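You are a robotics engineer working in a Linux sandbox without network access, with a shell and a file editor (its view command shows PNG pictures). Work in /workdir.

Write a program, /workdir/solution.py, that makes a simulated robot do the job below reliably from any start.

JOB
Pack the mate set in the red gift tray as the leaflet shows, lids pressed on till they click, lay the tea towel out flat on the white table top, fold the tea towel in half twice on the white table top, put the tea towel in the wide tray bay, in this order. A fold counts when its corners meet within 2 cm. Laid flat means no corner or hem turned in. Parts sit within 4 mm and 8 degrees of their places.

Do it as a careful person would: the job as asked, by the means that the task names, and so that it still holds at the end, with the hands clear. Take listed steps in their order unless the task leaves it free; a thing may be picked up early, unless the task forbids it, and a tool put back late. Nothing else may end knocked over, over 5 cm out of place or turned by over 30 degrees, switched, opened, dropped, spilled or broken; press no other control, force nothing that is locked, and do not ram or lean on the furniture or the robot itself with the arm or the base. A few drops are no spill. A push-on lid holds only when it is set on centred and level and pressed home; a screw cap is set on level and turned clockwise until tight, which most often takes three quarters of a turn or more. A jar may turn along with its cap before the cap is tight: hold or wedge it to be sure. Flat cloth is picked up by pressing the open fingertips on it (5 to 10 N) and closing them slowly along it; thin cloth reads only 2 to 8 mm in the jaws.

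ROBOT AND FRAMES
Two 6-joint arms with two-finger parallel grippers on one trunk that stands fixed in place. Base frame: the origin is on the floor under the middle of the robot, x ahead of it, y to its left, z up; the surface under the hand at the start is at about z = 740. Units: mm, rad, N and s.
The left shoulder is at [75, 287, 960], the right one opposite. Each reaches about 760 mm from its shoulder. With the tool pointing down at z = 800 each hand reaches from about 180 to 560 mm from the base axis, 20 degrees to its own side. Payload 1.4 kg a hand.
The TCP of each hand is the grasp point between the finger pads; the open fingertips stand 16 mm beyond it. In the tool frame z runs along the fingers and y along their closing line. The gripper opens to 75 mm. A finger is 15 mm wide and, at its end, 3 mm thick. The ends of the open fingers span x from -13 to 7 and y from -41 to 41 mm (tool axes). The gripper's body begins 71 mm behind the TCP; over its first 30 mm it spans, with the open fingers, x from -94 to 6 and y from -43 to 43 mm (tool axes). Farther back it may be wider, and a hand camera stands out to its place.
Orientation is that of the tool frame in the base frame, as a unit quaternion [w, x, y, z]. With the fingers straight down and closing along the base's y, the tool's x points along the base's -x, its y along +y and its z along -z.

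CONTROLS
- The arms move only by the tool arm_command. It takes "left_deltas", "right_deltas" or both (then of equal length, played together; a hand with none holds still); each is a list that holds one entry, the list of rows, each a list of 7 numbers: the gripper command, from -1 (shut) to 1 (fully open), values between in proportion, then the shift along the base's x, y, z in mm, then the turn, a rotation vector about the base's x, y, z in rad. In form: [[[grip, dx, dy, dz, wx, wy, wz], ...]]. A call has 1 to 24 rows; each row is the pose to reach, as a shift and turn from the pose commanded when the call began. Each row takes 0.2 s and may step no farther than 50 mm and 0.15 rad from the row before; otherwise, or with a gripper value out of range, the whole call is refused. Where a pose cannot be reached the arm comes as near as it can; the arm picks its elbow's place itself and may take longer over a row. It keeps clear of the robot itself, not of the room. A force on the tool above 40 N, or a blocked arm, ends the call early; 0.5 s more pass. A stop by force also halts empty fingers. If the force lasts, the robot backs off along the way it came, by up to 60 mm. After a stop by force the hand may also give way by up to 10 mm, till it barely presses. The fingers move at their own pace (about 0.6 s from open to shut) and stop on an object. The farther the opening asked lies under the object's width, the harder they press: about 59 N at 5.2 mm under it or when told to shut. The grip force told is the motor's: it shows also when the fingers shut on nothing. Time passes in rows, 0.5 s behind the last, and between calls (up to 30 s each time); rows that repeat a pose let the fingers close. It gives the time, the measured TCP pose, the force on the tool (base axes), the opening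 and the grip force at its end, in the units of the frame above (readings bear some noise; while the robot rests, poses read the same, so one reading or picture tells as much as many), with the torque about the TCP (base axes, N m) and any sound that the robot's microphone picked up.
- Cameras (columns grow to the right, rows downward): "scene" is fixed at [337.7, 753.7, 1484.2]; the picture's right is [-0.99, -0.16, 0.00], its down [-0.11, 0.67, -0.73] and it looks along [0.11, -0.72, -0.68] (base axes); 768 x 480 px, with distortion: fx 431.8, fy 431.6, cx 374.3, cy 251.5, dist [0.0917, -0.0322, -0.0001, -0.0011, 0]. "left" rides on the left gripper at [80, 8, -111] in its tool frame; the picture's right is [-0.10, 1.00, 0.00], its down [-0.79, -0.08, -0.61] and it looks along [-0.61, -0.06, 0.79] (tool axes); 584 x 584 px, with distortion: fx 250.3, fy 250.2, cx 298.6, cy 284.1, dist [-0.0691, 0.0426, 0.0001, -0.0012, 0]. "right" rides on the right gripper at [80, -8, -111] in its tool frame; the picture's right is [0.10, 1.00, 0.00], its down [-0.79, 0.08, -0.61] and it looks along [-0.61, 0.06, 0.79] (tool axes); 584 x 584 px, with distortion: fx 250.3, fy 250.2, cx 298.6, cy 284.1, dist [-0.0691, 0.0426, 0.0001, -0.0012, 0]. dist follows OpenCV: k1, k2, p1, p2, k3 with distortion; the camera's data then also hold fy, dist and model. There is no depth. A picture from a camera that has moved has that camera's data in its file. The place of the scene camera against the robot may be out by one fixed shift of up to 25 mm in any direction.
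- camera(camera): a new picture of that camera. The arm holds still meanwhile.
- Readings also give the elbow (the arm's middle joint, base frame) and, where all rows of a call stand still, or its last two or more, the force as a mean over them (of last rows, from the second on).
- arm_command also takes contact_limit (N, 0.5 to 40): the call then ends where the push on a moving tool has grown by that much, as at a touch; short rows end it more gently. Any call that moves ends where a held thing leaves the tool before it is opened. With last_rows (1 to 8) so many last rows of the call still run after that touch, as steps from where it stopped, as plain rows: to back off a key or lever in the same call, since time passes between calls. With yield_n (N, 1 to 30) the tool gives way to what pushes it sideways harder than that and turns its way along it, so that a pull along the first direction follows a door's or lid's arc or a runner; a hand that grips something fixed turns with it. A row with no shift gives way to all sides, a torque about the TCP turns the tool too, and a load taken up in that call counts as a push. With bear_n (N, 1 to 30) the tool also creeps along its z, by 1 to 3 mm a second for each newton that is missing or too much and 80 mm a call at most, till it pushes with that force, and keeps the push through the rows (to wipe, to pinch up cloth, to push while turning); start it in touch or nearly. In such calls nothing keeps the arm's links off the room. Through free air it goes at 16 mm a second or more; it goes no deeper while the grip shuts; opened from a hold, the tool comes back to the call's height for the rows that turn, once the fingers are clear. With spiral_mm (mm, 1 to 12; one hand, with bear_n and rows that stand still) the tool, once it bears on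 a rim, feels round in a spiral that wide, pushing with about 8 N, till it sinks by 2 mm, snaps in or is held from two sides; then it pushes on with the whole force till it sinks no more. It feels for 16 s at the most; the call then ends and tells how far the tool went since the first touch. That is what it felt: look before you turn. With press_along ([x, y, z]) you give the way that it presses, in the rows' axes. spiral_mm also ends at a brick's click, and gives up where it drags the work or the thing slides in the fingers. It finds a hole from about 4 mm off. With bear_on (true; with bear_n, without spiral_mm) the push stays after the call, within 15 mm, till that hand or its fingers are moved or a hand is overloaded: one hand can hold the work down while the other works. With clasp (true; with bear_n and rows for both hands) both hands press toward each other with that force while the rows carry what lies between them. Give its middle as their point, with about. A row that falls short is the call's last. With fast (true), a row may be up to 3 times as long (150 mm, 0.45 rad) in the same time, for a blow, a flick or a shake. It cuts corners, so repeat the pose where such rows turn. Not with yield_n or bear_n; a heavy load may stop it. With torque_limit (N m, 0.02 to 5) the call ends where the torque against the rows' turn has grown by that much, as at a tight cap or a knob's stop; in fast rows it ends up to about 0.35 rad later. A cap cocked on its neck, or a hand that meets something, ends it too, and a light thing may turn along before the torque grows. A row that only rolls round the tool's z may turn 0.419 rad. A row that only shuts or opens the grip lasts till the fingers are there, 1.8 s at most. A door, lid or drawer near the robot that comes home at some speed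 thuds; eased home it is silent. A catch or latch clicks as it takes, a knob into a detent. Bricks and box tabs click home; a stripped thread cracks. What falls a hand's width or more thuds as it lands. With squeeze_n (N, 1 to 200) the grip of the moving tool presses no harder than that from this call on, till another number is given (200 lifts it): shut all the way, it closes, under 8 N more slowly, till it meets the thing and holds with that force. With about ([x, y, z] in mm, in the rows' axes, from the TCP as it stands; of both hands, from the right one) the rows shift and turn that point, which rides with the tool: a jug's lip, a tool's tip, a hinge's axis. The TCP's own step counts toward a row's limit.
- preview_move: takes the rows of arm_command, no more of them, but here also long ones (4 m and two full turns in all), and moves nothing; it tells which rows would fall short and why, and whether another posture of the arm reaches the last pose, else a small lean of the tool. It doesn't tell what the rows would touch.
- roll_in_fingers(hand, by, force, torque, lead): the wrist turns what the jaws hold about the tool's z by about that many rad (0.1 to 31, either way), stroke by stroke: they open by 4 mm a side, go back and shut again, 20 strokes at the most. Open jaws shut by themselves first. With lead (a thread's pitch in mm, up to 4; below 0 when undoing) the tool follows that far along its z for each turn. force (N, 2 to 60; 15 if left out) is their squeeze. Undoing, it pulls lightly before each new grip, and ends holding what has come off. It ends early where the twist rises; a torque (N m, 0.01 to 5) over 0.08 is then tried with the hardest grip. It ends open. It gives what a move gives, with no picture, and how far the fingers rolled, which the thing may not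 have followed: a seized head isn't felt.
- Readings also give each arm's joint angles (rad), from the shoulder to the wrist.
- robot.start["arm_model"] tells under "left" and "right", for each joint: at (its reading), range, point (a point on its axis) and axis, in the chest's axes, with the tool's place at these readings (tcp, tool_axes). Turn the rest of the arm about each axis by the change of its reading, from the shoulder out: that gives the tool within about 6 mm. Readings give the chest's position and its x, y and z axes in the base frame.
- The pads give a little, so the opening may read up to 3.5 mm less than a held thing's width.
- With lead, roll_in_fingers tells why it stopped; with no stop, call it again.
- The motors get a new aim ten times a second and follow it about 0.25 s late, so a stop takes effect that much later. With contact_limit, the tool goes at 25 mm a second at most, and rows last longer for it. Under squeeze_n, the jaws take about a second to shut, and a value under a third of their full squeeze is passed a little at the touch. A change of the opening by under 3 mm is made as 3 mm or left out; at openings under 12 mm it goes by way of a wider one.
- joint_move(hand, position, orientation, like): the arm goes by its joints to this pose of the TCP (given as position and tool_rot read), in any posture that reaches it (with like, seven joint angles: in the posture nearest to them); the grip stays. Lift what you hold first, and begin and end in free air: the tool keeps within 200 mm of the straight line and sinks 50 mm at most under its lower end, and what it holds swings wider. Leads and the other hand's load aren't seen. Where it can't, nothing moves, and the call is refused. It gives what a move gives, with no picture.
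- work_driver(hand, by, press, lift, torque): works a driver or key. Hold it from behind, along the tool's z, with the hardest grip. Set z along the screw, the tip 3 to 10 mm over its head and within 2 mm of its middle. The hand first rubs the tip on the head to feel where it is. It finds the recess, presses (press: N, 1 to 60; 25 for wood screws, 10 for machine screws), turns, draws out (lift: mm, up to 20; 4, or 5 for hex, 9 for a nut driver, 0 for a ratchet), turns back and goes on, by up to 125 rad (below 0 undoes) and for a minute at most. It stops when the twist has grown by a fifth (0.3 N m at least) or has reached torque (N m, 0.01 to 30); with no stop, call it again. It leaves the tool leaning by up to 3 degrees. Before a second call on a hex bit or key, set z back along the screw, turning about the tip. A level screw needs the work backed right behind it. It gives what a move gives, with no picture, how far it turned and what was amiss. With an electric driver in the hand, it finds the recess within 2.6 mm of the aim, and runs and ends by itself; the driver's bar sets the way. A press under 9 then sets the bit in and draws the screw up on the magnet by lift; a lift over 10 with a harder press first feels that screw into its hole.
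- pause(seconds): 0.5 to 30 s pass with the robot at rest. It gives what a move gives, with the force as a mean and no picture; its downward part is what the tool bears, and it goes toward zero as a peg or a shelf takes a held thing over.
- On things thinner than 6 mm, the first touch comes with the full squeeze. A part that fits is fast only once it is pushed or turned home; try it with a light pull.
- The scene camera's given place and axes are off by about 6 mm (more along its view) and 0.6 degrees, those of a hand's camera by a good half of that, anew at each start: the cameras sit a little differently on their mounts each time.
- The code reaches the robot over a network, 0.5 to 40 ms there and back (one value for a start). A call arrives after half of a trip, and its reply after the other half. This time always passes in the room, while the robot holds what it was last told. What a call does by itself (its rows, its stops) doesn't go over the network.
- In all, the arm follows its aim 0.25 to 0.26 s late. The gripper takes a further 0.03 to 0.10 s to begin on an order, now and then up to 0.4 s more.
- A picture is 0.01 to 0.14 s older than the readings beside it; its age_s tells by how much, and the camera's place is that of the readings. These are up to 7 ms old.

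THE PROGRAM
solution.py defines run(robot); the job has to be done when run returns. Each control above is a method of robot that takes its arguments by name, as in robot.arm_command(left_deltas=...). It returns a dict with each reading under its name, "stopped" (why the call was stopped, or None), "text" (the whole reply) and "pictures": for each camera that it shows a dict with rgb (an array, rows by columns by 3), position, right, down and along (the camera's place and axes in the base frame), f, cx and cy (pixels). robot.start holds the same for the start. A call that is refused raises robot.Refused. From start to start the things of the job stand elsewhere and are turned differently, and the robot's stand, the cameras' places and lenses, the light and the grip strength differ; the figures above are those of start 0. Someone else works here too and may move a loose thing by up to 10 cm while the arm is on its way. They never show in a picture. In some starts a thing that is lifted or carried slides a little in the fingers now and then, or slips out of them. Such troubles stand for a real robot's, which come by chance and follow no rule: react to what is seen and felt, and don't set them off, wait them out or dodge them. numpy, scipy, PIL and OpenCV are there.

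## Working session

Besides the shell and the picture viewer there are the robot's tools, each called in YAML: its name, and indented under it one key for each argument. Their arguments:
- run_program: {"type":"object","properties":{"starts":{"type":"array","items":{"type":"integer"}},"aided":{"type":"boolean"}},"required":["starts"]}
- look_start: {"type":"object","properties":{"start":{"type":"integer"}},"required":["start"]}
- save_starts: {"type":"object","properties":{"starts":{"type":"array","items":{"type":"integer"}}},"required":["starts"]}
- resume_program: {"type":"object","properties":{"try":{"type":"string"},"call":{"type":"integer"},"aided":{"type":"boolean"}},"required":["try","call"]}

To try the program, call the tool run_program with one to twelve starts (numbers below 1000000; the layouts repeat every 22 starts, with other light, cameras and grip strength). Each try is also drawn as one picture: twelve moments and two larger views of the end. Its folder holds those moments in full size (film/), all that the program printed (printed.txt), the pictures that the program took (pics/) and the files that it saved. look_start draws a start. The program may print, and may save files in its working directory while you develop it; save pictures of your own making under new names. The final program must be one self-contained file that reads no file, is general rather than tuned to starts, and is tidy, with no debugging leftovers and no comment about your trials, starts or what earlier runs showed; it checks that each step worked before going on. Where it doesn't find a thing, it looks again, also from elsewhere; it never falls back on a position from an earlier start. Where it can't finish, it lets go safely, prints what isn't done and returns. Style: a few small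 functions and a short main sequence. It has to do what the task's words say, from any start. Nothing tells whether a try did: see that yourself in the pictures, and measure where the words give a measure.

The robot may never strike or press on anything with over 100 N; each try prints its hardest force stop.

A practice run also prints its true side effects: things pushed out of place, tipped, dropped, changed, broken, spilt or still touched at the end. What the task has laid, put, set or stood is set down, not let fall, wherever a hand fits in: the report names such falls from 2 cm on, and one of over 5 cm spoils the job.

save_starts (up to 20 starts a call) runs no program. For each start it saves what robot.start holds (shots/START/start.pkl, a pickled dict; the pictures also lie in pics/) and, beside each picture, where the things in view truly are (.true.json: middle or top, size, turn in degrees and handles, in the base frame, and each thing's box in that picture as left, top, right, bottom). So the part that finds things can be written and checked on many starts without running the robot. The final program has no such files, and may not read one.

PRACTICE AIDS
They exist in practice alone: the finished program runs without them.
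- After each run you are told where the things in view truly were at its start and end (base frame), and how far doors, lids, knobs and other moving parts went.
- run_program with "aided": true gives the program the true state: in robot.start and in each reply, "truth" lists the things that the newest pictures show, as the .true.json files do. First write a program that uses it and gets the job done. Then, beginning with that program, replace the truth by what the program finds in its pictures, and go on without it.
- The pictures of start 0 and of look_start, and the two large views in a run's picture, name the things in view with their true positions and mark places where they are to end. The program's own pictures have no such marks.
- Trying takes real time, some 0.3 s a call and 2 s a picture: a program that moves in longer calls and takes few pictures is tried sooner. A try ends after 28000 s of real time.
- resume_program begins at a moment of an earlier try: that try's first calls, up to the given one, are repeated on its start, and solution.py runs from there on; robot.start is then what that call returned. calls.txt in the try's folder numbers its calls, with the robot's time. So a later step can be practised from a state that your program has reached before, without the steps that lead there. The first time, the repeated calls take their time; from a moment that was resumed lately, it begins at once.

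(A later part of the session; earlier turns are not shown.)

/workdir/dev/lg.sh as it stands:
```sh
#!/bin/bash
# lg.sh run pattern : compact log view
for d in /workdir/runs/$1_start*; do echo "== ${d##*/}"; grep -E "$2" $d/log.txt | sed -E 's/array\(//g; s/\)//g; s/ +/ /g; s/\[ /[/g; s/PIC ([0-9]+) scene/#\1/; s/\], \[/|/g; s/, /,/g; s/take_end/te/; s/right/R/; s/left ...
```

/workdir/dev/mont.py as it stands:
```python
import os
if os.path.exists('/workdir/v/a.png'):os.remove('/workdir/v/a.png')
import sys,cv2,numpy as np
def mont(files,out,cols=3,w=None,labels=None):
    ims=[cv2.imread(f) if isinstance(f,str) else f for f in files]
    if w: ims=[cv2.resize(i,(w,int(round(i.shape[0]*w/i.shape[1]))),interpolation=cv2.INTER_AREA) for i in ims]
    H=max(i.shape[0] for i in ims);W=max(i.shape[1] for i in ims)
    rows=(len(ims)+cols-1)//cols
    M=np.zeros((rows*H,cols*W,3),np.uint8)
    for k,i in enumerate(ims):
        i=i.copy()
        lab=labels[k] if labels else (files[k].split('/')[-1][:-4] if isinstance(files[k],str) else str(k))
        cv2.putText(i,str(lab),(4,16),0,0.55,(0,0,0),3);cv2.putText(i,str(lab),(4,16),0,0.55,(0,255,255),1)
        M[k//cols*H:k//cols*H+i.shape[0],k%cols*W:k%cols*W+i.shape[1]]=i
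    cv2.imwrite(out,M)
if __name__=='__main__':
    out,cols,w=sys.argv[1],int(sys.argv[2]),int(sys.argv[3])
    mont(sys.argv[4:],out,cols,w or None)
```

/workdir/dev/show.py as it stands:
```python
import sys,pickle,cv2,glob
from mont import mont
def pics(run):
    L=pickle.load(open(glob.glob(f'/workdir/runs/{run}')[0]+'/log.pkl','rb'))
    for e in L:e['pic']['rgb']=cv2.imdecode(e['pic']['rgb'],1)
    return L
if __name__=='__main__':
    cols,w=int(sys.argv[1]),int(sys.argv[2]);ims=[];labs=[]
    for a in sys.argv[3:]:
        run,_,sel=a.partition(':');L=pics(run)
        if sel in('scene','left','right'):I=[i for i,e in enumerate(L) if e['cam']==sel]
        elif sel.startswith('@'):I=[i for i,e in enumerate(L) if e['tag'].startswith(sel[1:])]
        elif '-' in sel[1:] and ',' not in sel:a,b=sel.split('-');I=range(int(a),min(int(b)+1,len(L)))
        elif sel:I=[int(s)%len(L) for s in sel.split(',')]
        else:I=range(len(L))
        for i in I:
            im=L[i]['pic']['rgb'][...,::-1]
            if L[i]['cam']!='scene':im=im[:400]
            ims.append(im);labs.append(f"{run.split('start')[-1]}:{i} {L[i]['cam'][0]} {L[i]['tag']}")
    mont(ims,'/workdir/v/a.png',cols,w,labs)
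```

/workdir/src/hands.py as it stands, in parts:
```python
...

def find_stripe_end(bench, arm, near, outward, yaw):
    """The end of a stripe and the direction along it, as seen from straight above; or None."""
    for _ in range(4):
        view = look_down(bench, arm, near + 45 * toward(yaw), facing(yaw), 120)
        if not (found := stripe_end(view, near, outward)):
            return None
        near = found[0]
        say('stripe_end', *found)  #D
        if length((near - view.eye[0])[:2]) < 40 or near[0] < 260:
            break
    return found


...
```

run_program:
  starts: [0,22,44,3,25,47,8,30,52,5,27,49]
  aided: true

```text
start 0: the program ran to its end; ended at 103 s after 74 calls; force stops 0; side effects: none; picture: runs/034_start0/film.png
truly, at the start (base frame, mm): green yerba tin middle [650.0, -295.0, 789.0], turned -90.0 degrees; pink sugar tin middle [650.0, -375.0, 789.0], turned -90.0 degrees; orange coffee tin middle [650.0, -215.0, 789.0], turned -90.0 degrees; wooden mate cup middle [675.0, -500.0, 785.0], turned 43.0 degrees; steel drinking straw middle [567.0, -509.0, 770.0], turned -90.0 degrees; green tin lid middle [568.0, -215.0, 754.0], turned -90.0 degrees; pink tin lid middle [568.0, -295.0, 754.0], turned -90.0 degrees; orange tin lid middle [568.0, -375.0, 754.0], turned -90.0 degrees; tea towel middle [382.0, 142.0, 766.0], its own corners [[357.0, 121.0, 741.0], [512.0, 183.0, 741.0], [450.0, 93.0, 749.0], [258.0, 61.0, 741.0]], 17% lying open; white table top top [570.0, -90.0, 740.0], turned -90.0 degrees; wide tray bay top [360.0, -301.0, 745.0], turned -90.0 degrees; red gift tray middle [360.0, -390.0, 757.0], turned -90.0 degrees; mate set board middle [610.0, -390.0, 758.0], turned -90.0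 degrees
truly, at the end (base frame, mm): green yerba tin middle [650.0, -295.0, 789.0], turned -90.0 degrees; pink sugar tin middle [650.0, -375.0, 789.0], turned -90.0 degrees; orange coffee tin middle [650.0, -215.0, 789.0], turned -90.0 degrees; wooden mate cup middle [675.0, -500.0, 785.0], turned 43.0 degrees; steel drinking straw middle [567.0, -510.0, 770.0], turned -90.0 degrees; green tin lid middle [568.0, -215.0, 754.0], turned -90.0 degrees; pink tin lid middle [568.0, -295.0, 754.0], turned -90.0 degrees; orange tin lid middle [568.0, -375.0, 754.0], turned -90.0 degrees; tea towel middle [484.0, -278.0, 779.0], its own corners [[525.0, -255.0, 760.0], [488.0, -315.0, 747.0], [437.0, -291.0, 776.0], [423.0, -212.0, 748.0]], 14% lying open; white table top top [570.0, -90.0, 740.0], turned -90.0 degrees; wide tray bay top [361.0, -301.0, 745.0], turned -90.0 degrees; red gift tray middle [360.0, -390.0, 757.0], turned -90.0 degrees; mate set board middle [610.0, -390.0, 758.0], turned -90.0 degrees

start 22: the program ran to its end; ended at 106 s after 76 calls; force stops 0; side effects: none; picture: runs/034_start22/film.png
truly, at the start (base frame, mm): green yerba tin middle [650.0, -295.0, 789.0], turned -90.0 degrees; pink sugar tin middle [650.0, -375.0, 789.0], turned -90.0 degrees; orange coffee tin middle [650.0, -215.0, 789.0], turned -90.0 degrees; wooden mate cup middle [675.0, -500.0, 785.0], turned 43.0 degrees; steel drinking straw middle [567.0, -509.0, 770.0], turned -90.0 degrees; green tin lid middle [568.0, -215.0, 754.0], turned -90.0 degrees; pink tin lid middle [568.0, -295.0, 754.0], turned -90.0 degrees; orange tin lid middle [568.0, -375.0, 754.0], turned -90.0 degrees; tea towel middle [382.0, 142.0, 766.0], its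 own corners [[357.0, 121.0, 741.0], [512.0, 183.0, 741.0], [450.0, 93.0, 749.0], [258.0, 61.0, 741.0]], 17% lying open; white table top top [570.0, -90.0, 740.0], turned -90.0 degrees; wide tray bay top [360.0, -301.0, 745.0], turned -90.0 degrees; red gift tray middle [360.0, -390.0, 757.0], turned -90.0 degrees; mate set board middle [610.0, -390.0, 758.0], turned -90.0 degrees
truly, at the end (base frame, mm): green yerba tin middle [650.0, -295.0, 789.0], turned -90.0 degrees; pink sugar tin middle [650.0, -375.0, 789.0], turned -90.0 degrees; orange coffee tin middle [650.0, -215.0, 789.0], turned -90.0 degrees; wooden mate cup middle [675.0, -500.0, 785.0], turned 43.0 degrees; steel drinking straw middle [567.0, -509.0, 770.0], turned -90.0 degrees; green tin lid middle [568.0, -215.0, 754.0], turned -90.0 degrees; pink tin lid middle [568.0, -295.0, 754.0], turned -90.0 degrees; orange tin lid middle [568.0, -375.0, 754.0], turned -90.0 degrees; tea towel middle [501.0, -226.0, 777.0], its own corners [[519.0, -143.0, 741.0], [577.0, -289.0, 763.0], [457.0, -294.0, 746.0], [424.0, -147.0, 745.0]], 16% lying open; white table top top [570.0, -90.0, 740.0], turned -90.0 degrees; wide tray bay top [360.0, -301.0, 745.0], turned -90.0 degrees; red gift tray middle [360.0, -390.0, 757.0], turned -90.0 degrees; mate set board middle [610.0, -390.0, 758.0], turned -90.0 degrees

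start 44: the program ran to its end; ended at 100 s after 71 calls; force stops 0; side effects: none; picture: runs/034_start44/film.png
truly, at the start (base frame, mm): green yerba tin middle [650.0, -295.0, 789.0], turned -90.0 degrees; pink sugar tin middle [650.0, -375.0, 789.0], turned -90.0 degrees; orange coffee tin middle [650.0, -215.0, 789.0], turned -90.0 degrees; wooden mate cup middle [675.0, -500.0, 785.0], turned 43.0 degrees; steel drinking straw middle [567.0, -509.0, 770.0], turned -90.0 degrees; green tin lid middle [568.0, -215.0, 754.0], turned -90.0 degrees; pink tin lid middle [568.0, -295.0, 754.0], turned -90.0 degrees; orange tin lid middle [568.0, -375.0, 754.0], turned -90.0 degrees; tea towel middle [382.0, 142.0, 766.0], its own corners [[357.0, 121.0, 741.0], [512.0, 183.0, 741.0], [450.0, 93.0, 749.0], [258.0, 61.0, 741.0]], 17% lying open; white table top top [570.0, -90.0, 740.0], turned -90.0 degrees; wide tray bay top [360.0, -301.0, 745.0], turned -90.0 degrees; red gift tray middle [360.0, -390.0, 757.0], turned -90.0 degrees; mate set board middle [610.0, -390.0, 758.0], turned -90.0 degrees
truly, at the end (base frame, mm): green yerba tin middle [650.0, -295.0, 789.0], turned -90.0 degrees; pink sugar tin middle [650.0, -375.0, 789.0], turned -90.0 degrees; orange coffee tin middle [650.0, -215.0, 789.0], turned -90.0 degrees; wooden mate cup middle [675.0, -500.0, 785.0], turned 43.0 degrees; steel drinking straw middle [567.0, -509.0, 770.0], turned -90.0 degrees; green tin lid middle [568.0, -215.0, 754.0], turned -90.0 degrees; pink tin lid middle [568.0, -295.0, 754.0], turned -90.0 degrees; orange tin lid middle [568.0, -375.0, 754.0], turned -90.0 degrees; tea towel middle [243.0, -339.0, 776.0], its own corners [[235.0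, -418.0, 788.0], [316.0, -359.0, 746.0], [214.0, -324.0, 810.0], [175.0, -226.0, 743.0]], 13% lying open; white table top top [570.0, -90.0, 740.0], turned -90.0 degrees; wide tray bay top [360.0, -301.0, 745.0], turned -90.0 degrees; red gift tray middle [360.0, -390.0, 757.0], turned -90.0 degrees; mate set board middle [610.0, -390.0, 758.0], turned -90.0 degrees

start 3: the program ran to its end; ended at 138 s after 87 calls; force stops 0; side effects: none; picture: runs/034_start3/film.png
truly, at the start (base frame, mm): green yerba tin middle [656.0, -364.0, 787.0], turned 65.0 degrees; pink sugar tin middle [577.0, -576.0, 789.0], turned 74.0 degrees; orange coffee tin middle [618.0, -161.0, 787.0], turned 132.0 degrees; wooden mate cup middle [600.0, -465.0, 785.0], turned -90.0 degrees; steel drinking straw middle [517.0, -510.0, 770.0], turned -90.0 degrees; green tin lid middle [518.0, -215.0, 754.0], turned -90.0 degrees; pink tin lid middle [518.0, -295.0, 754.0], turned -90.0 degrees; orange tin lid middle [518.0, -375.0, 754.0], turned -90.0 degrees; tea towel middle [360.0, 95.0, 769.0], its own corners [[335.0, 73.0, 741.0], [496.0, 90.0, 741.0], [413.0, 27.0, 782.0], [222.0, 47.0, 741.0]], 17% lying open; white table top top [520.0, -90.0, 740.0], turned -90.0 degrees; wide tray bay top [310.0, -301.0, 745.0], turned -90.0 degrees; red gift tray middle [310.0, -390.0, 757.0], turned -90.0 degrees; mate set board middle [560.0, -390.0, 758.0], turned -90.0 degrees
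truly, at the end (base frame, mm): green yerba tin middle [656.0, -364.0, 787.0], turned 65.0 degrees; pink sugar tin middle [577.0, -576.0, 789.0], turned 74.0 degrees; orange coffee tin middle [618.0, -161.0, 787.0], turned 132.0 degrees; wooden mate cup middle [600.0, -465.0, 785.0], turned -90.0 degrees; steel drinking straw middle [517.0, -510.0, 770.0], turned -90.0 degrees; green tin lid middle [518.0, -215.0, 754.0], turned -90.0 degrees; pink tin lid middle [518.0, -295.0, 754.0], turned -90.0 degrees; orange tin lid middle [518.0, -375.0, 754.0], turned -90.0 degrees; tea towel middle [331.0, 149.0, 744.0], its own corners [[521.0, 355.0, 745.0], [397.0, -63.0, 741.0], [211.0, -72.0, 743.0], [174.0, 394.0, 741.0]], 84% lying open; white table top top [520.0, -90.0, 740.0], turned -90.0 degrees; wide tray bay top [310.0, -301.0, 745.0], turned -90.0 degrees; red gift tray middle [310.0, -390.0, 757.0], turned -90.0 degrees; mate set board middle [560.0, -390.0, 758.0], turned -90.0 degrees

start 25: the program ran to its end; ended at 101 s after 66 calls; force stops 0; side effects: none; picture: runs/034_start25/film.png
truly, at the start (base frame, mm): green yerba tin middle [656.0, -364.0, 787.0], turned 65.0 degrees; pink sugar tin middle [577.0, -576.0, 789.0], turned 74.0 degrees; orange coffee tin middle [618.0, -161.0, 787.0], turned 132.0 degrees; wooden mate cup middle [600.0, -465.0, 785.0], turned -90.0 degrees; steel drinking straw middle [517.0, -510.0, 770.0], turned -90.0 degrees; green tin lid middle [518.0, -215.0, 754.0], turned -90.0 degrees; pink tin lid middle [518.0, -295.0, 754.0], turned -90.0 degrees; orange tin lid middle [518.0, -375.0, 754.0], turned -90.0 degrees; tea towel middle [360.0, 95.0, 769.0], its own corners [[335.0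, 73.0, 741.0], [496.0, 90.0, 741.0], [413.0, 27.0, 782.0], [222.0, 47.0, 741.0]], 17% lying open; white table top top [520.0, -90.0, 740.0], turned -90.0 degrees; wide tray bay top [310.0, -301.0, 745.0], turned -90.0 degrees; red gift tray middle [310.0, -390.0, 757.0], turned -90.0 degrees; mate set board middle [560.0, -390.0, 758.0], turned -90.0 degrees
truly, at the end (base frame, mm): green yerba tin middle [656.0, -364.0, 787.0], turned 65.0 degrees; pink sugar tin middle [577.0, -576.0, 789.0], turned 74.0 degrees; orange coffee tin middle [618.0, -161.0, 787.0], turned 132.0 degrees; wooden mate cup middle [600.0, -465.0, 785.0], turned -90.0 degrees; steel drinking straw middle [517.0, -510.0, 770.0], turned -90.0 degrees; pink tin lid middle [519.0, -296.0, 754.0], turned -90.0 degrees; orange tin lid middle [518.0, -375.0, 754.0], turned -90.0 degrees; tea towel middle [493.0, -216.0, 771.0], its own corners [[360.0, -160.0, 744.0], [617.0, -194.0, 767.0], [469.0, -289.0, 778.0], [397.0, -110.0, 741.0]], 23% lying open; white table top top [520.0, -90.0, 740.0], turned -90.0 degrees; wide tray bay top [307.0, -300.0, 745.0], turned -90.0 degrees; red gift tray middle [308.0, -389.0, 757.0], turned -90.0 degrees; mate set board middle [560.0, -390.0, 758.0], turned -90.0 degrees

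start 47: the program ran to its end; ended at 98 s after 67 calls; force stops 0; side effects: none; picture: runs/034_start47/film.png
truly, at the start (base frame, mm): green yerba tin middle [656.0, -364.0, 787.0], turned 65.0 degrees; pink sugar tin middle [577.0, -576.0, 789.0], turned 74.0 degrees; orange coffee tin middle [618.0, -161.0, 787.0], turned 132.0 degrees; wooden mate cup middle [600.0, -465.0, 785.0], turned -90.0 degrees; steel drinking straw middle [517.0, -510.0, 770.0], turned -90.0 degrees; green tin lid middle [518.0, -215.0, 754.0], turned -90.0 degrees; pink tin lid middle [518.0, -295.0, 754.0], turned -90.0 degrees; orange tin lid middle [518.0, -375.0, 754.0], turned -90.0 degrees; tea towel middle [360.0, 95.0, 769.0], its own corners [[335.0, 73.0, 741.0], [496.0, 90.0, 741.0], [413.0, 27.0, 782.0], [222.0, 47.0, 741.0]], 17% lying open; white table top top [520.0, -90.0, 740.0], turned -90.0 degrees; wide tray bay top [310.0, -301.0, 745.0], turned -90.0 degrees; red gift tray middle [310.0, -390.0, 757.0], turned -90.0 degrees; mate set board middle [560.0, -390.0, 758.0], turned -90.0 degrees
truly, at the end (base frame, mm): green yerba tin middle [656.0, -364.0, 787.0], turned 65.0 degrees; pink sugar tin middle [577.0, -576.0, 789.0], turned 74.0 degrees; orange coffee tin middle [618.0, -161.0, 787.0], turned 132.0 degrees; wooden mate cup middle [600.0, -465.0, 785.0], turned -90.0 degrees; steel drinking straw middle [517.0, -510.0, 770.0], turned -90.0 degrees; green tin lid middle [518.0, -215.0, 754.0], turned -90.0 degrees; pink tin lid middle [518.0, -295.0, 754.0], turned -90.0 degrees; orange tin lid middle [518.0, -375.0, 754.0], turned -90.0 degrees; tea towel middle [286.0, -321.0, 764.0], its own corners [[226.0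, -172.0, 785.0], [394.0, -383.0, 746.0], [214.0, -368.0, 759.0], [267.0, -180.0, 786.0]], 18% lying open; white table top top [520.0, -90.0, 740.0], turned -90.0 degrees; wide tray bay top [310.0, -301.0, 745.0], turned -90.0 degrees; red gift tray middle [310.0, -390.0, 757.0], turned -90.0 degrees; mate set board middle [560.0, -390.0, 758.0], turned -90.0 degrees

start 8: the program ran to its end; ended at 101 s after 71 calls; force stops 0; side effects: none; picture: runs/034_start8/film.png
truly, at the start (base frame, mm): green yerba tin middle [600.0, -295.0, 789.0], turned -90.0 degrees; pink sugar tin middle [652.0, -375.0, 787.0], turned 88.0 degrees; orange coffee tin middle [633.0, -177.0, 789.0], turned 21.0 degrees; wooden mate cup middle [585.0, -514.0, 785.0], turned 179.0 degrees; steel drinking straw middle [517.0, -509.0, 770.0], turned -90.0 degrees; green tin lid middle [511.0, -178.0, 754.0], turned 0.0 degrees; pink tin lid middle [518.0, -295.0, 754.0], turned -90.0 degrees; orange tin lid middle [518.0, -375.0, 754.0], turned -90.0 degrees; tea towel middle [377.0, 111.0, 766.0], its own corners [[368.0, 85.0, 741.0], [513.0, 118.0, 741.0], [435.0, 43.0, 762.0], [239.0, 62.0, 741.0]], 17% lying open; white table top top [520.0, -90.0, 740.0], turned -90.0 degrees; wide tray bay top [310.0, -301.0, 745.0], turned -90.0 degrees; red gift tray middle [310.0, -390.0, 757.0], turned -90.0 degrees; mate set board middle [560.0, -390.0, 758.0], turned -90.0 degrees
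truly, at the end (base frame, mm): green yerba tin middle [600.0, -295.0, 789.0], turned -90.0 degrees; pink sugar tin middle [652.0, -375.0, 787.0], turned 88.0 degrees; orange coffee tin middle [633.0, -177.0, 789.0], turned 21.0 degrees; wooden mate cup middle [585.0, -514.0, 785.0], turned 179.0 degrees; steel drinking straw middle [517.0, -510.0, 770.0], turned -90.0 degrees; pink tin lid middle [526.0, -307.0, 754.0], turned -88.0 degrees; orange tin lid middle [518.0, -375.0, 754.0], turned -90.0 degrees; tea towel middle [507.0, -223.0, 772.0], its own corners [[465.0, -109.0, 741.0], [550.0, -287.0, 762.0], [457.0, -254.0, 818.0], [467.0, -107.0, 749.0]], 16% lying open; white table top top [520.0, -90.0, 740.0], turned -90.0 degrees; wide tray bay top [310.0, -301.0, 745.0], turned -90.0 degrees; red gift tray middle [310.0, -390.0, 757.0], turned -90.0 degrees; mate set board middle [560.0, -390.0, 758.0], turned -90.0 degrees

start 30: the program ran to its end; ended at 133 s after 87 calls; force stops 0; side effects: none; picture: runs/034_start30/film.png
truly, at the start (base frame, mm): green yerba tin middle [600.0, -295.0, 789.0], turned -90.0 degrees; pink sugar tin middle [652.0, -375.0, 787.0], turned 88.0 degrees; orange coffee tin middle [633.0, -177.0, 789.0], turned 21.0 degrees; wooden mate cup middle [585.0, -514.0, 785.0], turned 179.0 degrees; steel drinking straw middle [517.0, -509.0, 770.0], turned -90.0 degrees; green tin lid middle [511.0, -178.0, 754.0], turned 0.0 degrees; pink tin lid middle [518.0, -295.0, 754.0], turned -90.0 degrees; orange tin lid middle [518.0, -375.0, 754.0], turned -90.0 degrees; tea towel middle [377.0, 111.0, 766.0], its own corners [[368.0, 85.0, 741.0], [513.0, 118.0, 741.0], [435.0, 43.0, 762.0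], [239.0, 62.0, 741.0]], 17% lying open; white table top top [520.0, -90.0, 740.0], turned -90.0 degrees; wide tray bay top [310.0, -301.0, 745.0], turned -90.0 degrees; red gift tray middle [310.0, -390.0, 757.0], turned -90.0 degrees; mate set board middle [560.0, -390.0, 758.0], turned -90.0 degrees
truly, at the end (base frame, mm): green yerba tin middle [600.0, -295.0, 789.0], turned -90.0 degrees; pink sugar tin middle [652.0, -375.0, 787.0], turned 88.0 degrees; orange coffee tin middle [633.0, -177.0, 789.0], turned 21.0 degrees; wooden mate cup middle [585.0, -514.0, 785.0], turned 179.0 degrees; steel drinking straw middle [517.0, -509.0, 770.0], turned -90.0 degrees; green tin lid middle [511.0, -178.0, 754.0], turned 0.0 degrees; pink tin lid middle [518.0, -295.0, 754.0], turned -90.0 degrees; orange tin lid middle [518.0, -375.0, 754.0], turned -90.0 degrees; tea towel middle [332.0, 184.0, 743.0], its own corners [[456.0, 442.0, 741.0], [512.0, -29.0, 742.0], [183.0, -63.0, 741.0], [325.0, 375.0, 741.0]], 79% lying open; white table top top [520.0, -90.0, 740.0], turned -90.0 degrees; wide tray bay top [310.0, -301.0, 745.0], turned -90.0 degrees; red gift tray middle [310.0, -390.0, 757.0], turned -90.0 degrees; mate set board middle [560.0, -390.0, 758.0], turned -90.0 degrees

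start 52: the program ran to its end; ended at 162 s after 96 calls; force stops 0; side effects: mate towel is still touched; picture: runs/034_start52/film.png
truly, at the start (base frame, mm): green yerba tin middle [600.0, -295.0, 789.0], turned -90.0 degrees; pink sugar tin middle [652.0, -375.0, 787.0], turned 88.0 degrees; orange coffee tin middle [633.0, -177.0, 789.0], turned 21.0 degrees; wooden mate cup middle [585.0, -514.0, 785.0], turned 179.0 degrees; steel drinking straw middle [517.0, -509.0, 770.0], turned -90.0 degrees; green tin lid middle [511.0, -178.0, 754.0], turned 0.0 degrees; pink tin lid middle [518.0, -295.0, 754.0], turned -90.0 degrees; orange tin lid middle [518.0, -375.0, 754.0], turned -90.0 degrees; tea towel middle [377.0, 111.0, 766.0], its own corners [[368.0, 85.0, 741.0], [513.0, 118.0, 741.0], [435.0, 43.0, 762.0], [239.0, 62.0, 741.0]], 17% lying open; white table top top [520.0, -90.0, 740.0], turned -90.0 degrees; wide tray bay top [310.0, -301.0, 745.0], turned -90.0 degrees; red gift tray middle [310.0, -390.0, 757.0], turned -90.0 degrees; mate set board middle [560.0, -390.0, 758.0], turned -90.0 degrees
truly, at the end (base frame, mm): green yerba tin middle [600.0, -295.0, 789.0], turned -90.0 degrees; pink sugar tin middle [652.0, -375.0, 787.0], turned 88.0 degrees; orange coffee tin middle [633.0, -177.0, 789.0], turned 21.0 degrees; wooden mate cup middle [585.0, -514.0, 785.0], turned 179.0 degrees; steel drinking straw middle [517.0, -509.0, 770.0], turned -90.0 degrees; green tin lid middle [511.0, -178.0, 754.0], turned 0.0 degrees; pink tin lid middle [518.0, -295.0, 754.0], turned -90.0 degrees; orange tin lid middle [518.0, -375.0, 754.0], turned -90.0 degrees; tea towel middle [225.0, -318.0, 766.0], its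 own corners [[211.0, -152.0, 763.0], [305.0, -379.0, 746.0], [230.0, -350.0, 818.0], [178.0, -167.0, 785.0]], 21% lying open; white table top top [520.0, -90.0, 740.0], turned -90.0 degrees; wide tray bay top [310.0, -302.0, 745.0], turned -90.0 degrees; red gift tray middle [310.0, -391.0, 757.0], turned -90.0 degrees; mate set board middle [560.0, -390.0, 758.0], turned -90.0 degrees

start 5: the program ran to its end; ended at 135 s after 87 calls; force stops 0; side effects: none; picture: runs/034_start5/film.png
truly, at the start (base frame, mm): green yerba tin middle [632.0, -253.0, 789.0], turned -157.0 degrees; pink sugar tin middle [595.0, -361.0, 789.0], turned -1.0 degrees; orange coffee tin middle [600.0, -169.0, 789.0], turned -90.0 degrees; wooden mate cup middle [570.0, -456.0, 785.0], turned -109.0 degrees; steel drinking straw middle [516.0, -464.0, 770.0], turned -90.0 degrees; green tin lid middle [518.0, -169.0, 754.0], turned -90.0 degrees; pink tin lid middle [517.0, -249.0, 754.0], turned -90.0 degrees; orange tin lid middle [517.0, -329.0, 754.0], turned -90.0 degrees; tea towel middle [332.0, 164.0, 763.0], its own corners [[307.0, 150.0, 741.0], [471.0, 162.0, 741.0], [387.0, 92.0, 770.0], [204.0, 137.0, 741.0]], 18% lying open; white table top top [520.0, -40.0, 740.0], turned -90.0 degrees; wide tray bay top [310.0, -251.0, 745.0], turned -90.0 degrees; red gift tray middle [310.0, -340.0, 757.0], turned -90.0 degrees; mate set board middle [559.0, -344.0, 758.0], turned -90.0 degrees
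truly, at the end (base frame, mm): green yerba tin middle [632.0, -253.0, 789.0], turned -157.0 degrees; pink sugar tin middle [595.0, -361.0, 789.0], turned -1.0 degrees; orange coffee tin middle [600.0, -169.0, 789.0], turned -90.0 degrees; wooden mate cup middle [570.0, -456.0, 785.0], turned -109.0 degrees; steel drinking straw middle [516.0, -464.0, 770.0], turned -90.0 degrees; green tin lid middle [518.0, -169.0, 754.0], turned -90.0 degrees; pink tin lid middle [517.0, -249.0, 754.0], turned -90.0 degrees; orange tin lid middle [517.0, -329.0, 754.0], turned -90.0 degrees; tea towel middle [349.0, 147.0, 741.0], its own corners [[552.0, 356.0, 741.0], [490.0, -110.0, 742.0], [140.0, -55.0, 741.0], [239.0, 372.0, 741.0]], 97% lying open; white table top top [520.0, -40.0, 740.0], turned -90.0 degrees; wide tray bay top [310.0, -251.0, 745.0], turned -90.0 degrees; red gift tray middle [310.0, -340.0, 757.0], turned -90.0 degrees; mate set board middle [559.0, -344.0, 758.0], turned -90.0 degrees

start 27: the program ran to its end; ended at 131 s after 90 calls; force stops 0; side effects: none; picture: runs/034_start27/film.png
truly, at the start (base frame, mm): green yerba tin middle [632.0, -253.0, 789.0], turned -157.0 degrees; pink sugar tin middle [595.0, -361.0, 789.0], turned -1.0 degrees; orange coffee tin middle [600.0, -169.0, 789.0], turned -90.0 degrees; wooden mate cup middle [570.0, -456.0, 785.0], turned -109.0 degrees; steel drinking straw middle [516.0, -464.0, 770.0], turned -90.0 degrees; green tin lid middle [518.0, -169.0, 754.0], turned -90.0 degrees; pink tin lid middle [517.0, -249.0, 754.0], turned -90.0 degrees; orange tin lid middle [517.0, -329.0, 754.0], turned -90.0 degrees; tea towel middle [332.0, 164.0, 763.0], its own corners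 [[307.0, 150.0, 741.0], [471.0, 162.0, 741.0], [387.0, 92.0, 770.0], [204.0, 137.0, 741.0]], 18% lying open; white table top top [520.0, -40.0, 740.0], turned -90.0 degrees; wide tray bay top [310.0, -251.0, 745.0], turned -90.0 degrees; red gift tray middle [310.0, -340.0, 757.0], turned -90.0 degrees; mate set board middle [559.0, -344.0, 758.0], turned -90.0 degrees
truly, at the end (base frame, mm): green yerba tin middle [632.0, -253.0, 789.0], turned -157.0 degrees; pink sugar tin middle [595.0, -361.0, 789.0], turned -1.0 degrees; orange coffee tin middle [600.0, -169.0, 789.0], turned -90.0 degrees; wooden mate cup middle [570.0, -456.0, 785.0], turned -109.0 degrees; steel drinking straw middle [516.0, -464.0, 770.0], turned -90.0 degrees; green tin lid middle [518.0, -169.0, 754.0], turned -90.0 degrees; pink tin lid middle [517.0, -249.0, 754.0], turned -90.0 degrees; orange tin lid middle [517.0, -329.0, 754.0], turned -90.0 degrees; tea towel middle [321.0, 163.0, 742.0], its own corners [[498.0, 394.0, 741.0], [478.0, -81.0, 743.0], [143.0, -67.0, 741.0], [153.0, 402.0, 743.0]], 96% lying open; white table top top [520.0, -40.0, 740.0], turned -90.0 degrees; wide tray bay top [310.0, -251.0, 745.0], turned -90.0 degrees; red gift tray middle [310.0, -340.0, 757.0], turned -90.0 degrees; mate set board middle [559.0, -344.0, 758.0], turned -90.0 degrees

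start 49: the program ran to its end; ended at 127 s after 83 calls; force stops 0; side effects: none; picture: runs/034_start49/film.png
truly, at the start (base frame, mm): green yerba tin middle [632.0, -253.0, 789.0], turned -157.0 degrees; pink sugar tin middle [595.0, -361.0, 789.0], turned -1.0 degrees; orange coffee tin middle [600.0, -169.0, 789.0], turned -90.0 degrees; wooden mate cup middle [570.0, -456.0, 785.0], turned -109.0 degrees; steel drinking straw middle [516.0, -464.0, 770.0], turned -90.0 degrees; green tin lid middle [518.0, -169.0, 754.0], turned -90.0 degrees; pink tin lid middle [517.0, -249.0, 754.0], turned -90.0 degrees; orange tin lid middle [517.0, -329.0, 754.0], turned -90.0 degrees; tea towel middle [332.0, 164.0, 763.0], its own corners [[307.0, 150.0, 741.0], [471.0, 162.0, 741.0], [387.0, 92.0, 770.0], [204.0, 137.0, 741.0]], 18% lying open; white table top top [520.0, -40.0, 740.0], turned -90.0 degrees; wide tray bay top [310.0, -251.0, 745.0], turned -90.0 degrees; red gift tray middle [310.0, -340.0, 757.0], turned -90.0 degrees; mate set board middle [559.0, -344.0, 758.0], turned -90.0 degrees
truly, at the end (base frame, mm): green yerba tin middle [632.0, -253.0, 789.0], turned -157.0 degrees; pink sugar tin middle [595.0, -361.0, 789.0], turned -1.0 degrees; orange coffee tin middle [600.0, -169.0, 789.0], turned -90.0 degrees; wooden mate cup middle [570.0, -456.0, 785.0], turned -109.0 degrees; steel drinking straw middle [516.0, -464.0, 770.0], turned -90.0 degrees; green tin lid middle [518.0, -169.0, 754.0], turned -90.0 degrees; pink tin lid middle [517.0, -249.0, 754.0], turned -90.0 degrees; orange tin lid middle [517.0, -329.0, 754.0], turned -90.0 degrees; tea towel middle [292.0, 188.0, 744.0], its own corners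 [[426.0, 408.0, 743.0], [467.0, -25.0, 742.0], [132.0, -38.0, 741.0], [269.0, 394.0, 741.0]], 72% lying open; white table top top [520.0, -40.0, 740.0], turned -90.0 degrees; wide tray bay top [310.0, -251.0, 745.0], turned -90.0 degrees; red gift tray middle [310.0, -340.0, 757.0], turned -90.0 degrees; mate set board middle [559.0, -344.0, 758.0], turned -90.0 degrees
```

```bash
cd /workdir/dev; ./lg.sh 032 "^variant|^held|^take_end|lay|Error|Trouble" | cut -c1-330 | sed 's/variant.*drag.://'; python3 top.py 6 032_start{0,22,44,3,25,47,8,30,52,5,27,49}:15-99
```

```text
== 032_start*
grep: /workdir/runs/032_start*/log.txt: No such file or directory
Traceback (most recent call last):
  File "/workdir/dev/top.py", line 15, in <module>
    run,_,sel=a.partition(':');L=data(run);T=open(f'/workdir/runs/{run}/log.txt').read().split('\n');lo,hi=map(int,sel.split('-')) if sel else(0,999);i=0
                                 ~~~~^^^^^
  File "/workdir/dev/c1.py", line 11, in data
    L=log(run);est=frame(run);t0=next(th(e,'red gift tray') for e in L if th(e,'red gift tray'))['centre']
  File "/workdir/dev/off.py", line 16, in log
    L=pickle.load(open(glob.glob(f'/workdir/runs/{run}')[0]+'/log.pkl','rb'))
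                       ~~~~~~~~~~~~~~~~~~~~~~~~~~~~~~~~~^^^
IndexError: list index out of range
```

View /workdir/v/a.png

```text
The path /workdir/v/a.png does not exist. Please provide a valid path.
```

```bash
cd /workdir/dev; ./lg.sh 034 "^variant|^held|^take_end|^stripe_end|Error|Trouble" | cut -c1-400 | sed 's/variant.*drag.://; s/stripe_end/se/g; s/False //g'; python3 h3.py 6 1.6 034_start{0,22,3,25,8,30,52,5,27,49}:@"T drag"
```

```text
== 034_start0
 (320,-50};se [440.2 100.5] [0.3 0.9 0. ];se [444.7 112.8] [0.1 1. 0. ];se [442.8 141.6] [-0.1 1. 0. ];se [445.3 177.] [0.1 1. 0. ];te R [445.4 179.] 0 86 42;held [(4.4,13.9];
== 034_start22
 (400,-50};se [438.2 101.7] [0.3 0.9 0. ];se [443.9 118.2] [0. 1. 0.];se [442.9 129.8] [-0. 1. 0.];se [442.1 155.4] [-0. 1. 0.];te R [442. 157.4] 0 93 42;held [(3.5,8.0];
== 034_start25
 (400,-50};se [385.4 48.6] [0.2 1. 0. ];se [383.2 45.2] [0.2 1. 0. ];te R [383.6 47.1] 0 80 42;held [(7.0,16.8];
== 034_start27
 (400,-50};se [359.9 116.4] [0.1 1. 0. ];se [359.9 129.3] [0.1 1. 0. ];se [362.8 144.3] [0.2 1. 0. ];se [365.3 164.4] [0.3 1. 0. ];te R [365.8 166.4] 0 75 42;held [(7.4,27.3];se [279.5 30.2] [0.3 0.9 0. ];se [329.4 -117.9] [0. 1. 0.];se [325.5 -123.4] [0.2 1. 0. ];te L False
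== 034_start3
 (320,-50};se [385. 51.6] [0.2 1. 0. ];se [384. 48.2] [0.2 1. 0. ];se [383.3 46.5] [0.2 1. 0. ];te R [383.7 48.4] 0 79 42;held [(6.7,20.9];se [361.8 -133.] [0.7 0.7 0. ];se [368. -145.8] [0.8 0.6 0. ];te L [398. -139.2] 0 16 42;held [(2.6,5.8];
== 034_start30
 (400,-50};se [404.6 63.8] [0.3 1. 0. ];se [405.2 66.2] [0.2 1. 0. ];se [403.6 67.3] [0.2 1. 0. ];se [403.2 66.5] [0.2 1. 0. ];te R [403.5 68.5] 0 81 42;held [(2.9,6.5];se [335.9 -118.1] [0.2 1. 0. ];se [336.3 -125.] [0.2 1. 0. ];te L [370.6 -118.8] 0 57 42;held [(1.0,60.4];
== 034_start44
 (400,-85};se [438.4 102.3] [0.3 0.9 0. ];se [442.7 117.3] [0.1 1. 0. ];se [440.1 146.4] [-0.1 1. 0. ];se [444.2 170.7] [0. 1. 0.];te R [444.3 172.7] 0 88 42;held [(4.6,14.4];
== 034_start47
 (400,-85};se [383.6 49.4] [0.2 1. 0. ];se [381. 46.] [0.2 1. 0. ];te R [381.3 48.] 0 80 42;held [(7.0,24.2];
== 034_start49
 (400,-85};se [357.7 115.1] [0.1 1. 0. ];se [357.9 121.4] [0.1 1. 0. ];se [360.2 140.1] [0.1 1. 0. ];se [363.5 163.9] [0.2 1. 0. ];te R [364. 165.8] 0 76 42;held [(2.6,6.2];se [153.9 2.] [0.9 0.3 0. ];te L [205. -23.1] 0 20 42;held [(2.2,9.9];
== 034_start5
 (320,-50};se [358.8 114.8] [0.2 1. 0. ];se [357.8 122.5] [0.1 1. 0. ];se [360.4 132.7] [0.2 1. 0. ];se [360.9 153.5] [0.2 1. 0. ];te R [361.4 155.4] 0 77 42;held [(2.4,9.3];se [269.8 -60.8] [0.5 0.9 0. ];se [266. -84.6] [0.5 0.9 0. ];te L [300.7 -87.4] 0 59 42;held [(1.6,49.8
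== 034_start52
 (400,-85};se [405.8 62.4] [0.3 1. 0. ];se [407.7 69.] [0.1 1. 0. ];se [406.7 74.1] [0.1 1. 0. ];se [409.5 93.] [0.1 1. 0. ];te R [409.6 95.] 0 87 42;held [(3.6,13.0];se [201.5 -160.6] [-0.6 0.8 0. ];te L [213.8 -124.9] 0 -171 42;held [(0.0,46.4];se [163.5 -181.1] [0.9 -0.4 -0
== 034_start8
 (320,-50};se [405.2 60.6] [0.3 1. 0. ];se [405.9 62.1] [0.2 1. 0. ];se [404.9 72.3] [0.1 1. 0. ];se [408.9 75.1] [0.1 1. 0. ];te R [409.2 77.] 0 82 42;held [(4.8,7.8];
```

View /workdir/v/a.png

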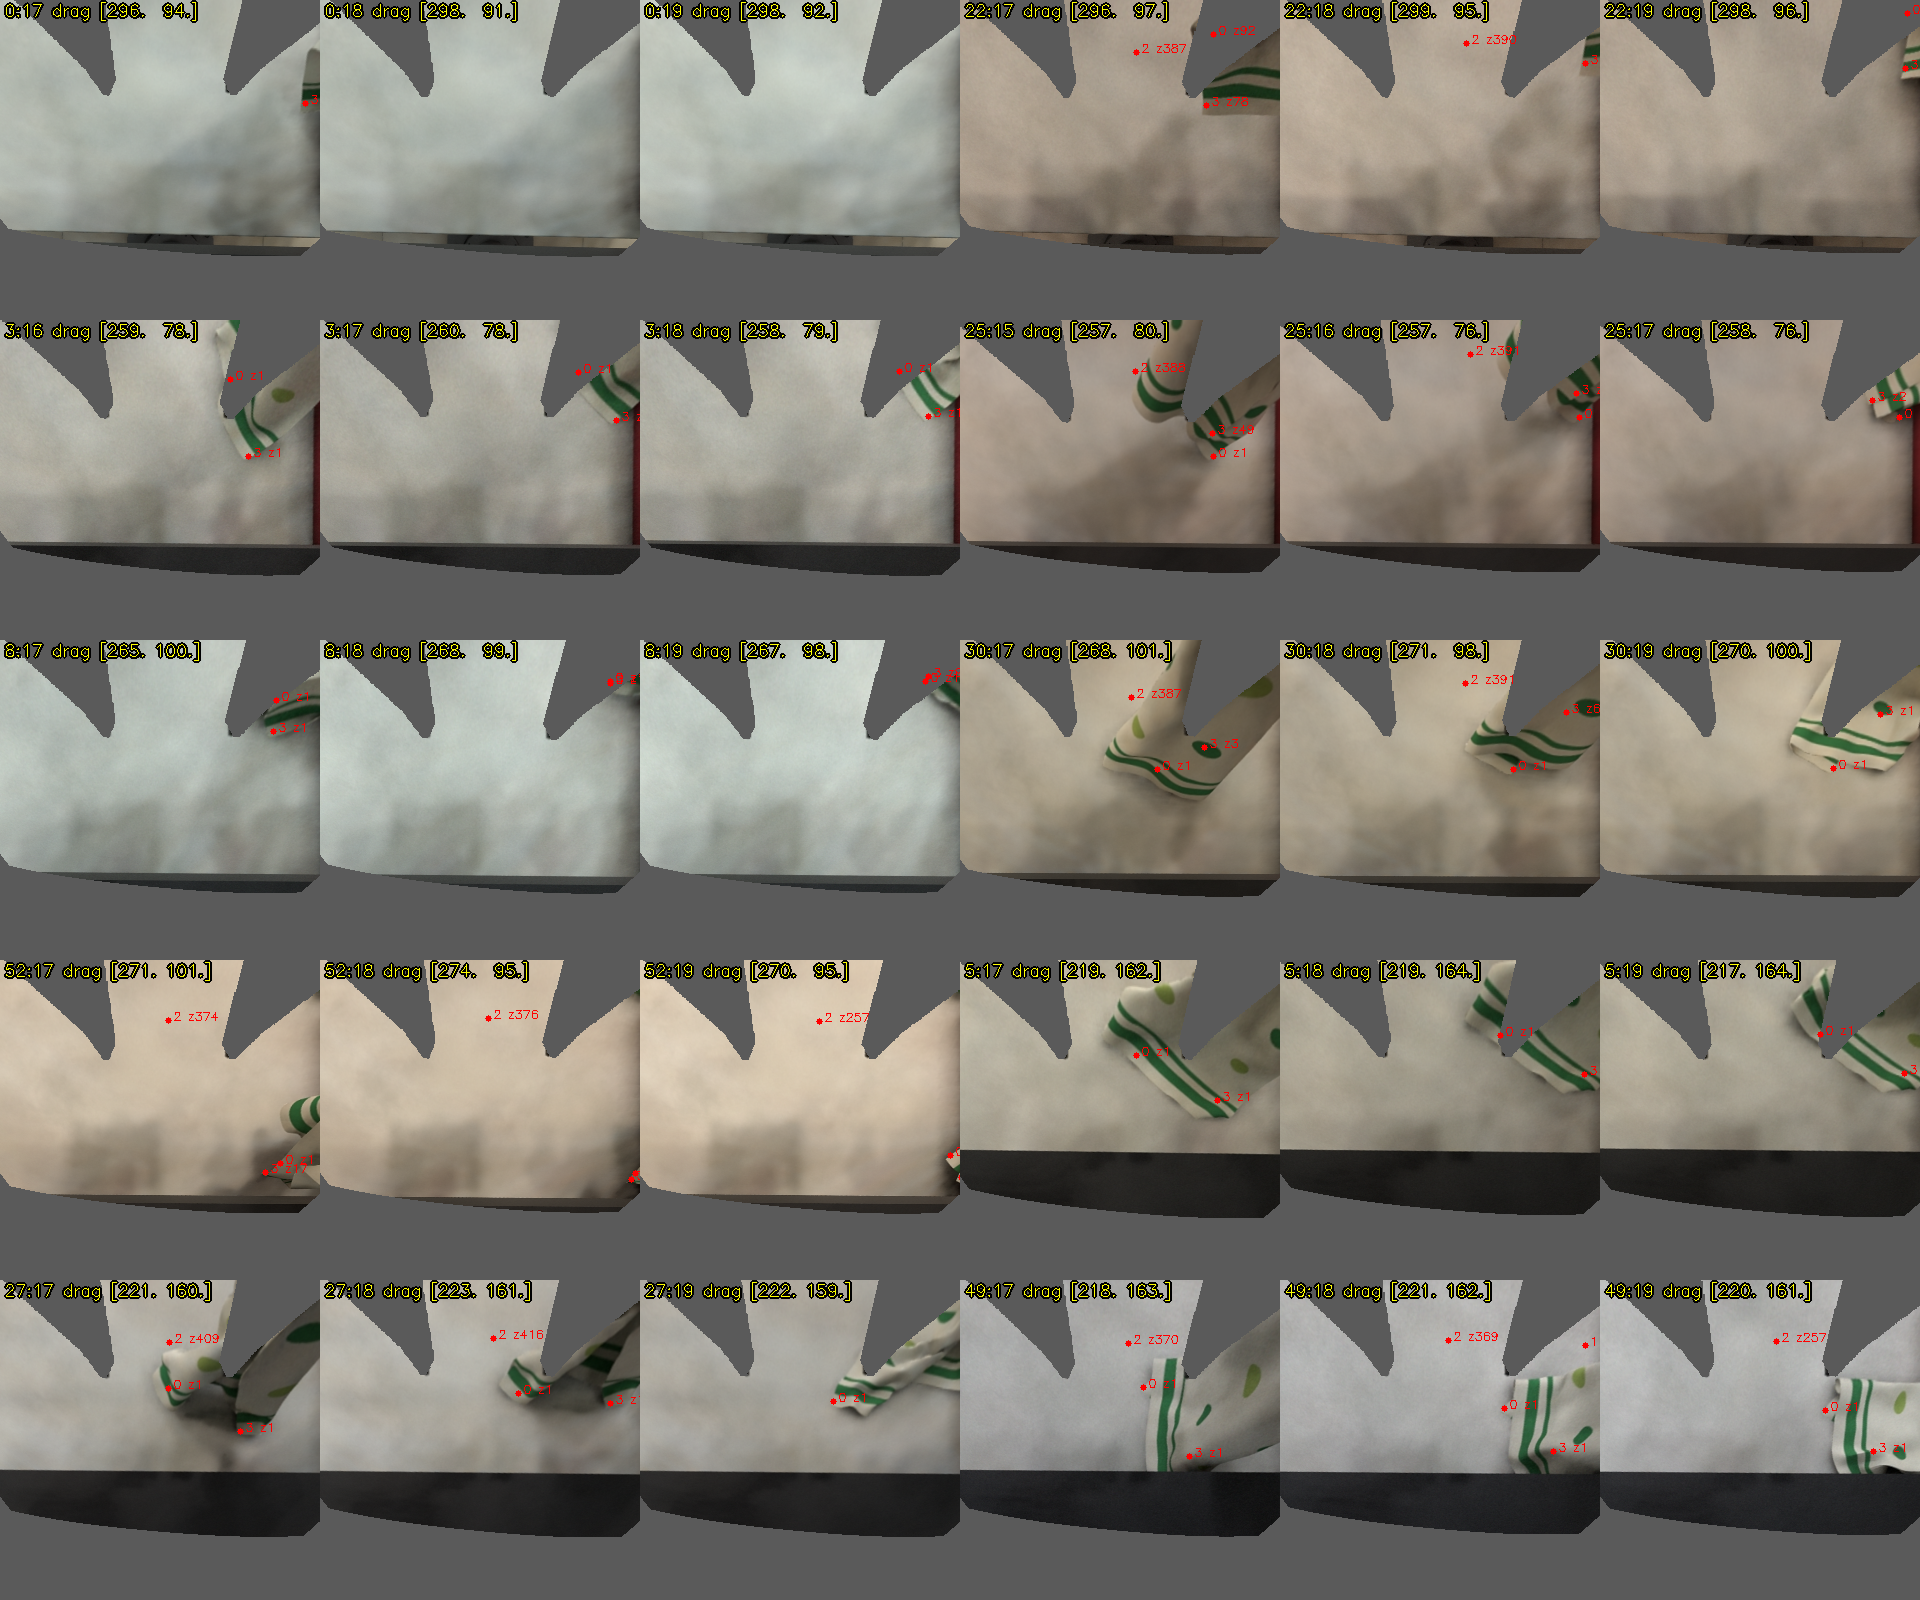

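```bash
cd /workdir/dev; python3 top.py 5 034_start{3,30,5,27,49}:15-99; cp ../v/a.png ../v/b.png; python3 show.py 4 480 034_start3:13-15 034_start25:14 034_start0:12-15 034_start3:@"T pressed" 034_start30:@"T pressed"; grep -A8 "take_end right" ../runs/034_start3/log.txt | cut -c1-170
```

```text
take_end right False [383.7  48.4 742. ] 0 79 42
  t48.5 r62 r n9 [383.7  48.4 781. ] e [0.5 1.8 1.2] [-0.3 -0.   0. ] F [0.1 1.  0.5] op 42.0  
  t50.2 r67 r n6 [383.7  48.4 758. ] e [-1.5 -1.9  1.8] [-0.3  0.7  0.1] F [0.9 1.3 8.5] op 41.8  
PIC 15 right T pressed [[337, 76, 741], [497, 89, 741], [413, 18, 741], [222, 47, 741]] 0.18 809.0
floor [3.8]
  t59.6 r99 r n14 [383.7  48.4 759.8] e [-2.1 -0.6 -2.2] [-0.7  1.1  0.2] F [1.9 1.5 9.6] op 7.0  
  t61.1 r106 r n5 [383.7  48.4 771.8] e [ 0.7 -2.2 -4.2] [-0.7  0.5 -0.1] F [ 2.4  2.1 -0.7] op 6.7  
held [(6.7, 20.9)]
  t64.5 r121 r n14 [387.6 -20.2 927. ] e [ 0.6 -0.5 -4.3] [-0.6  0.7  0.1] F [ 1.5  0.4 -0.8] op 6.0  
```

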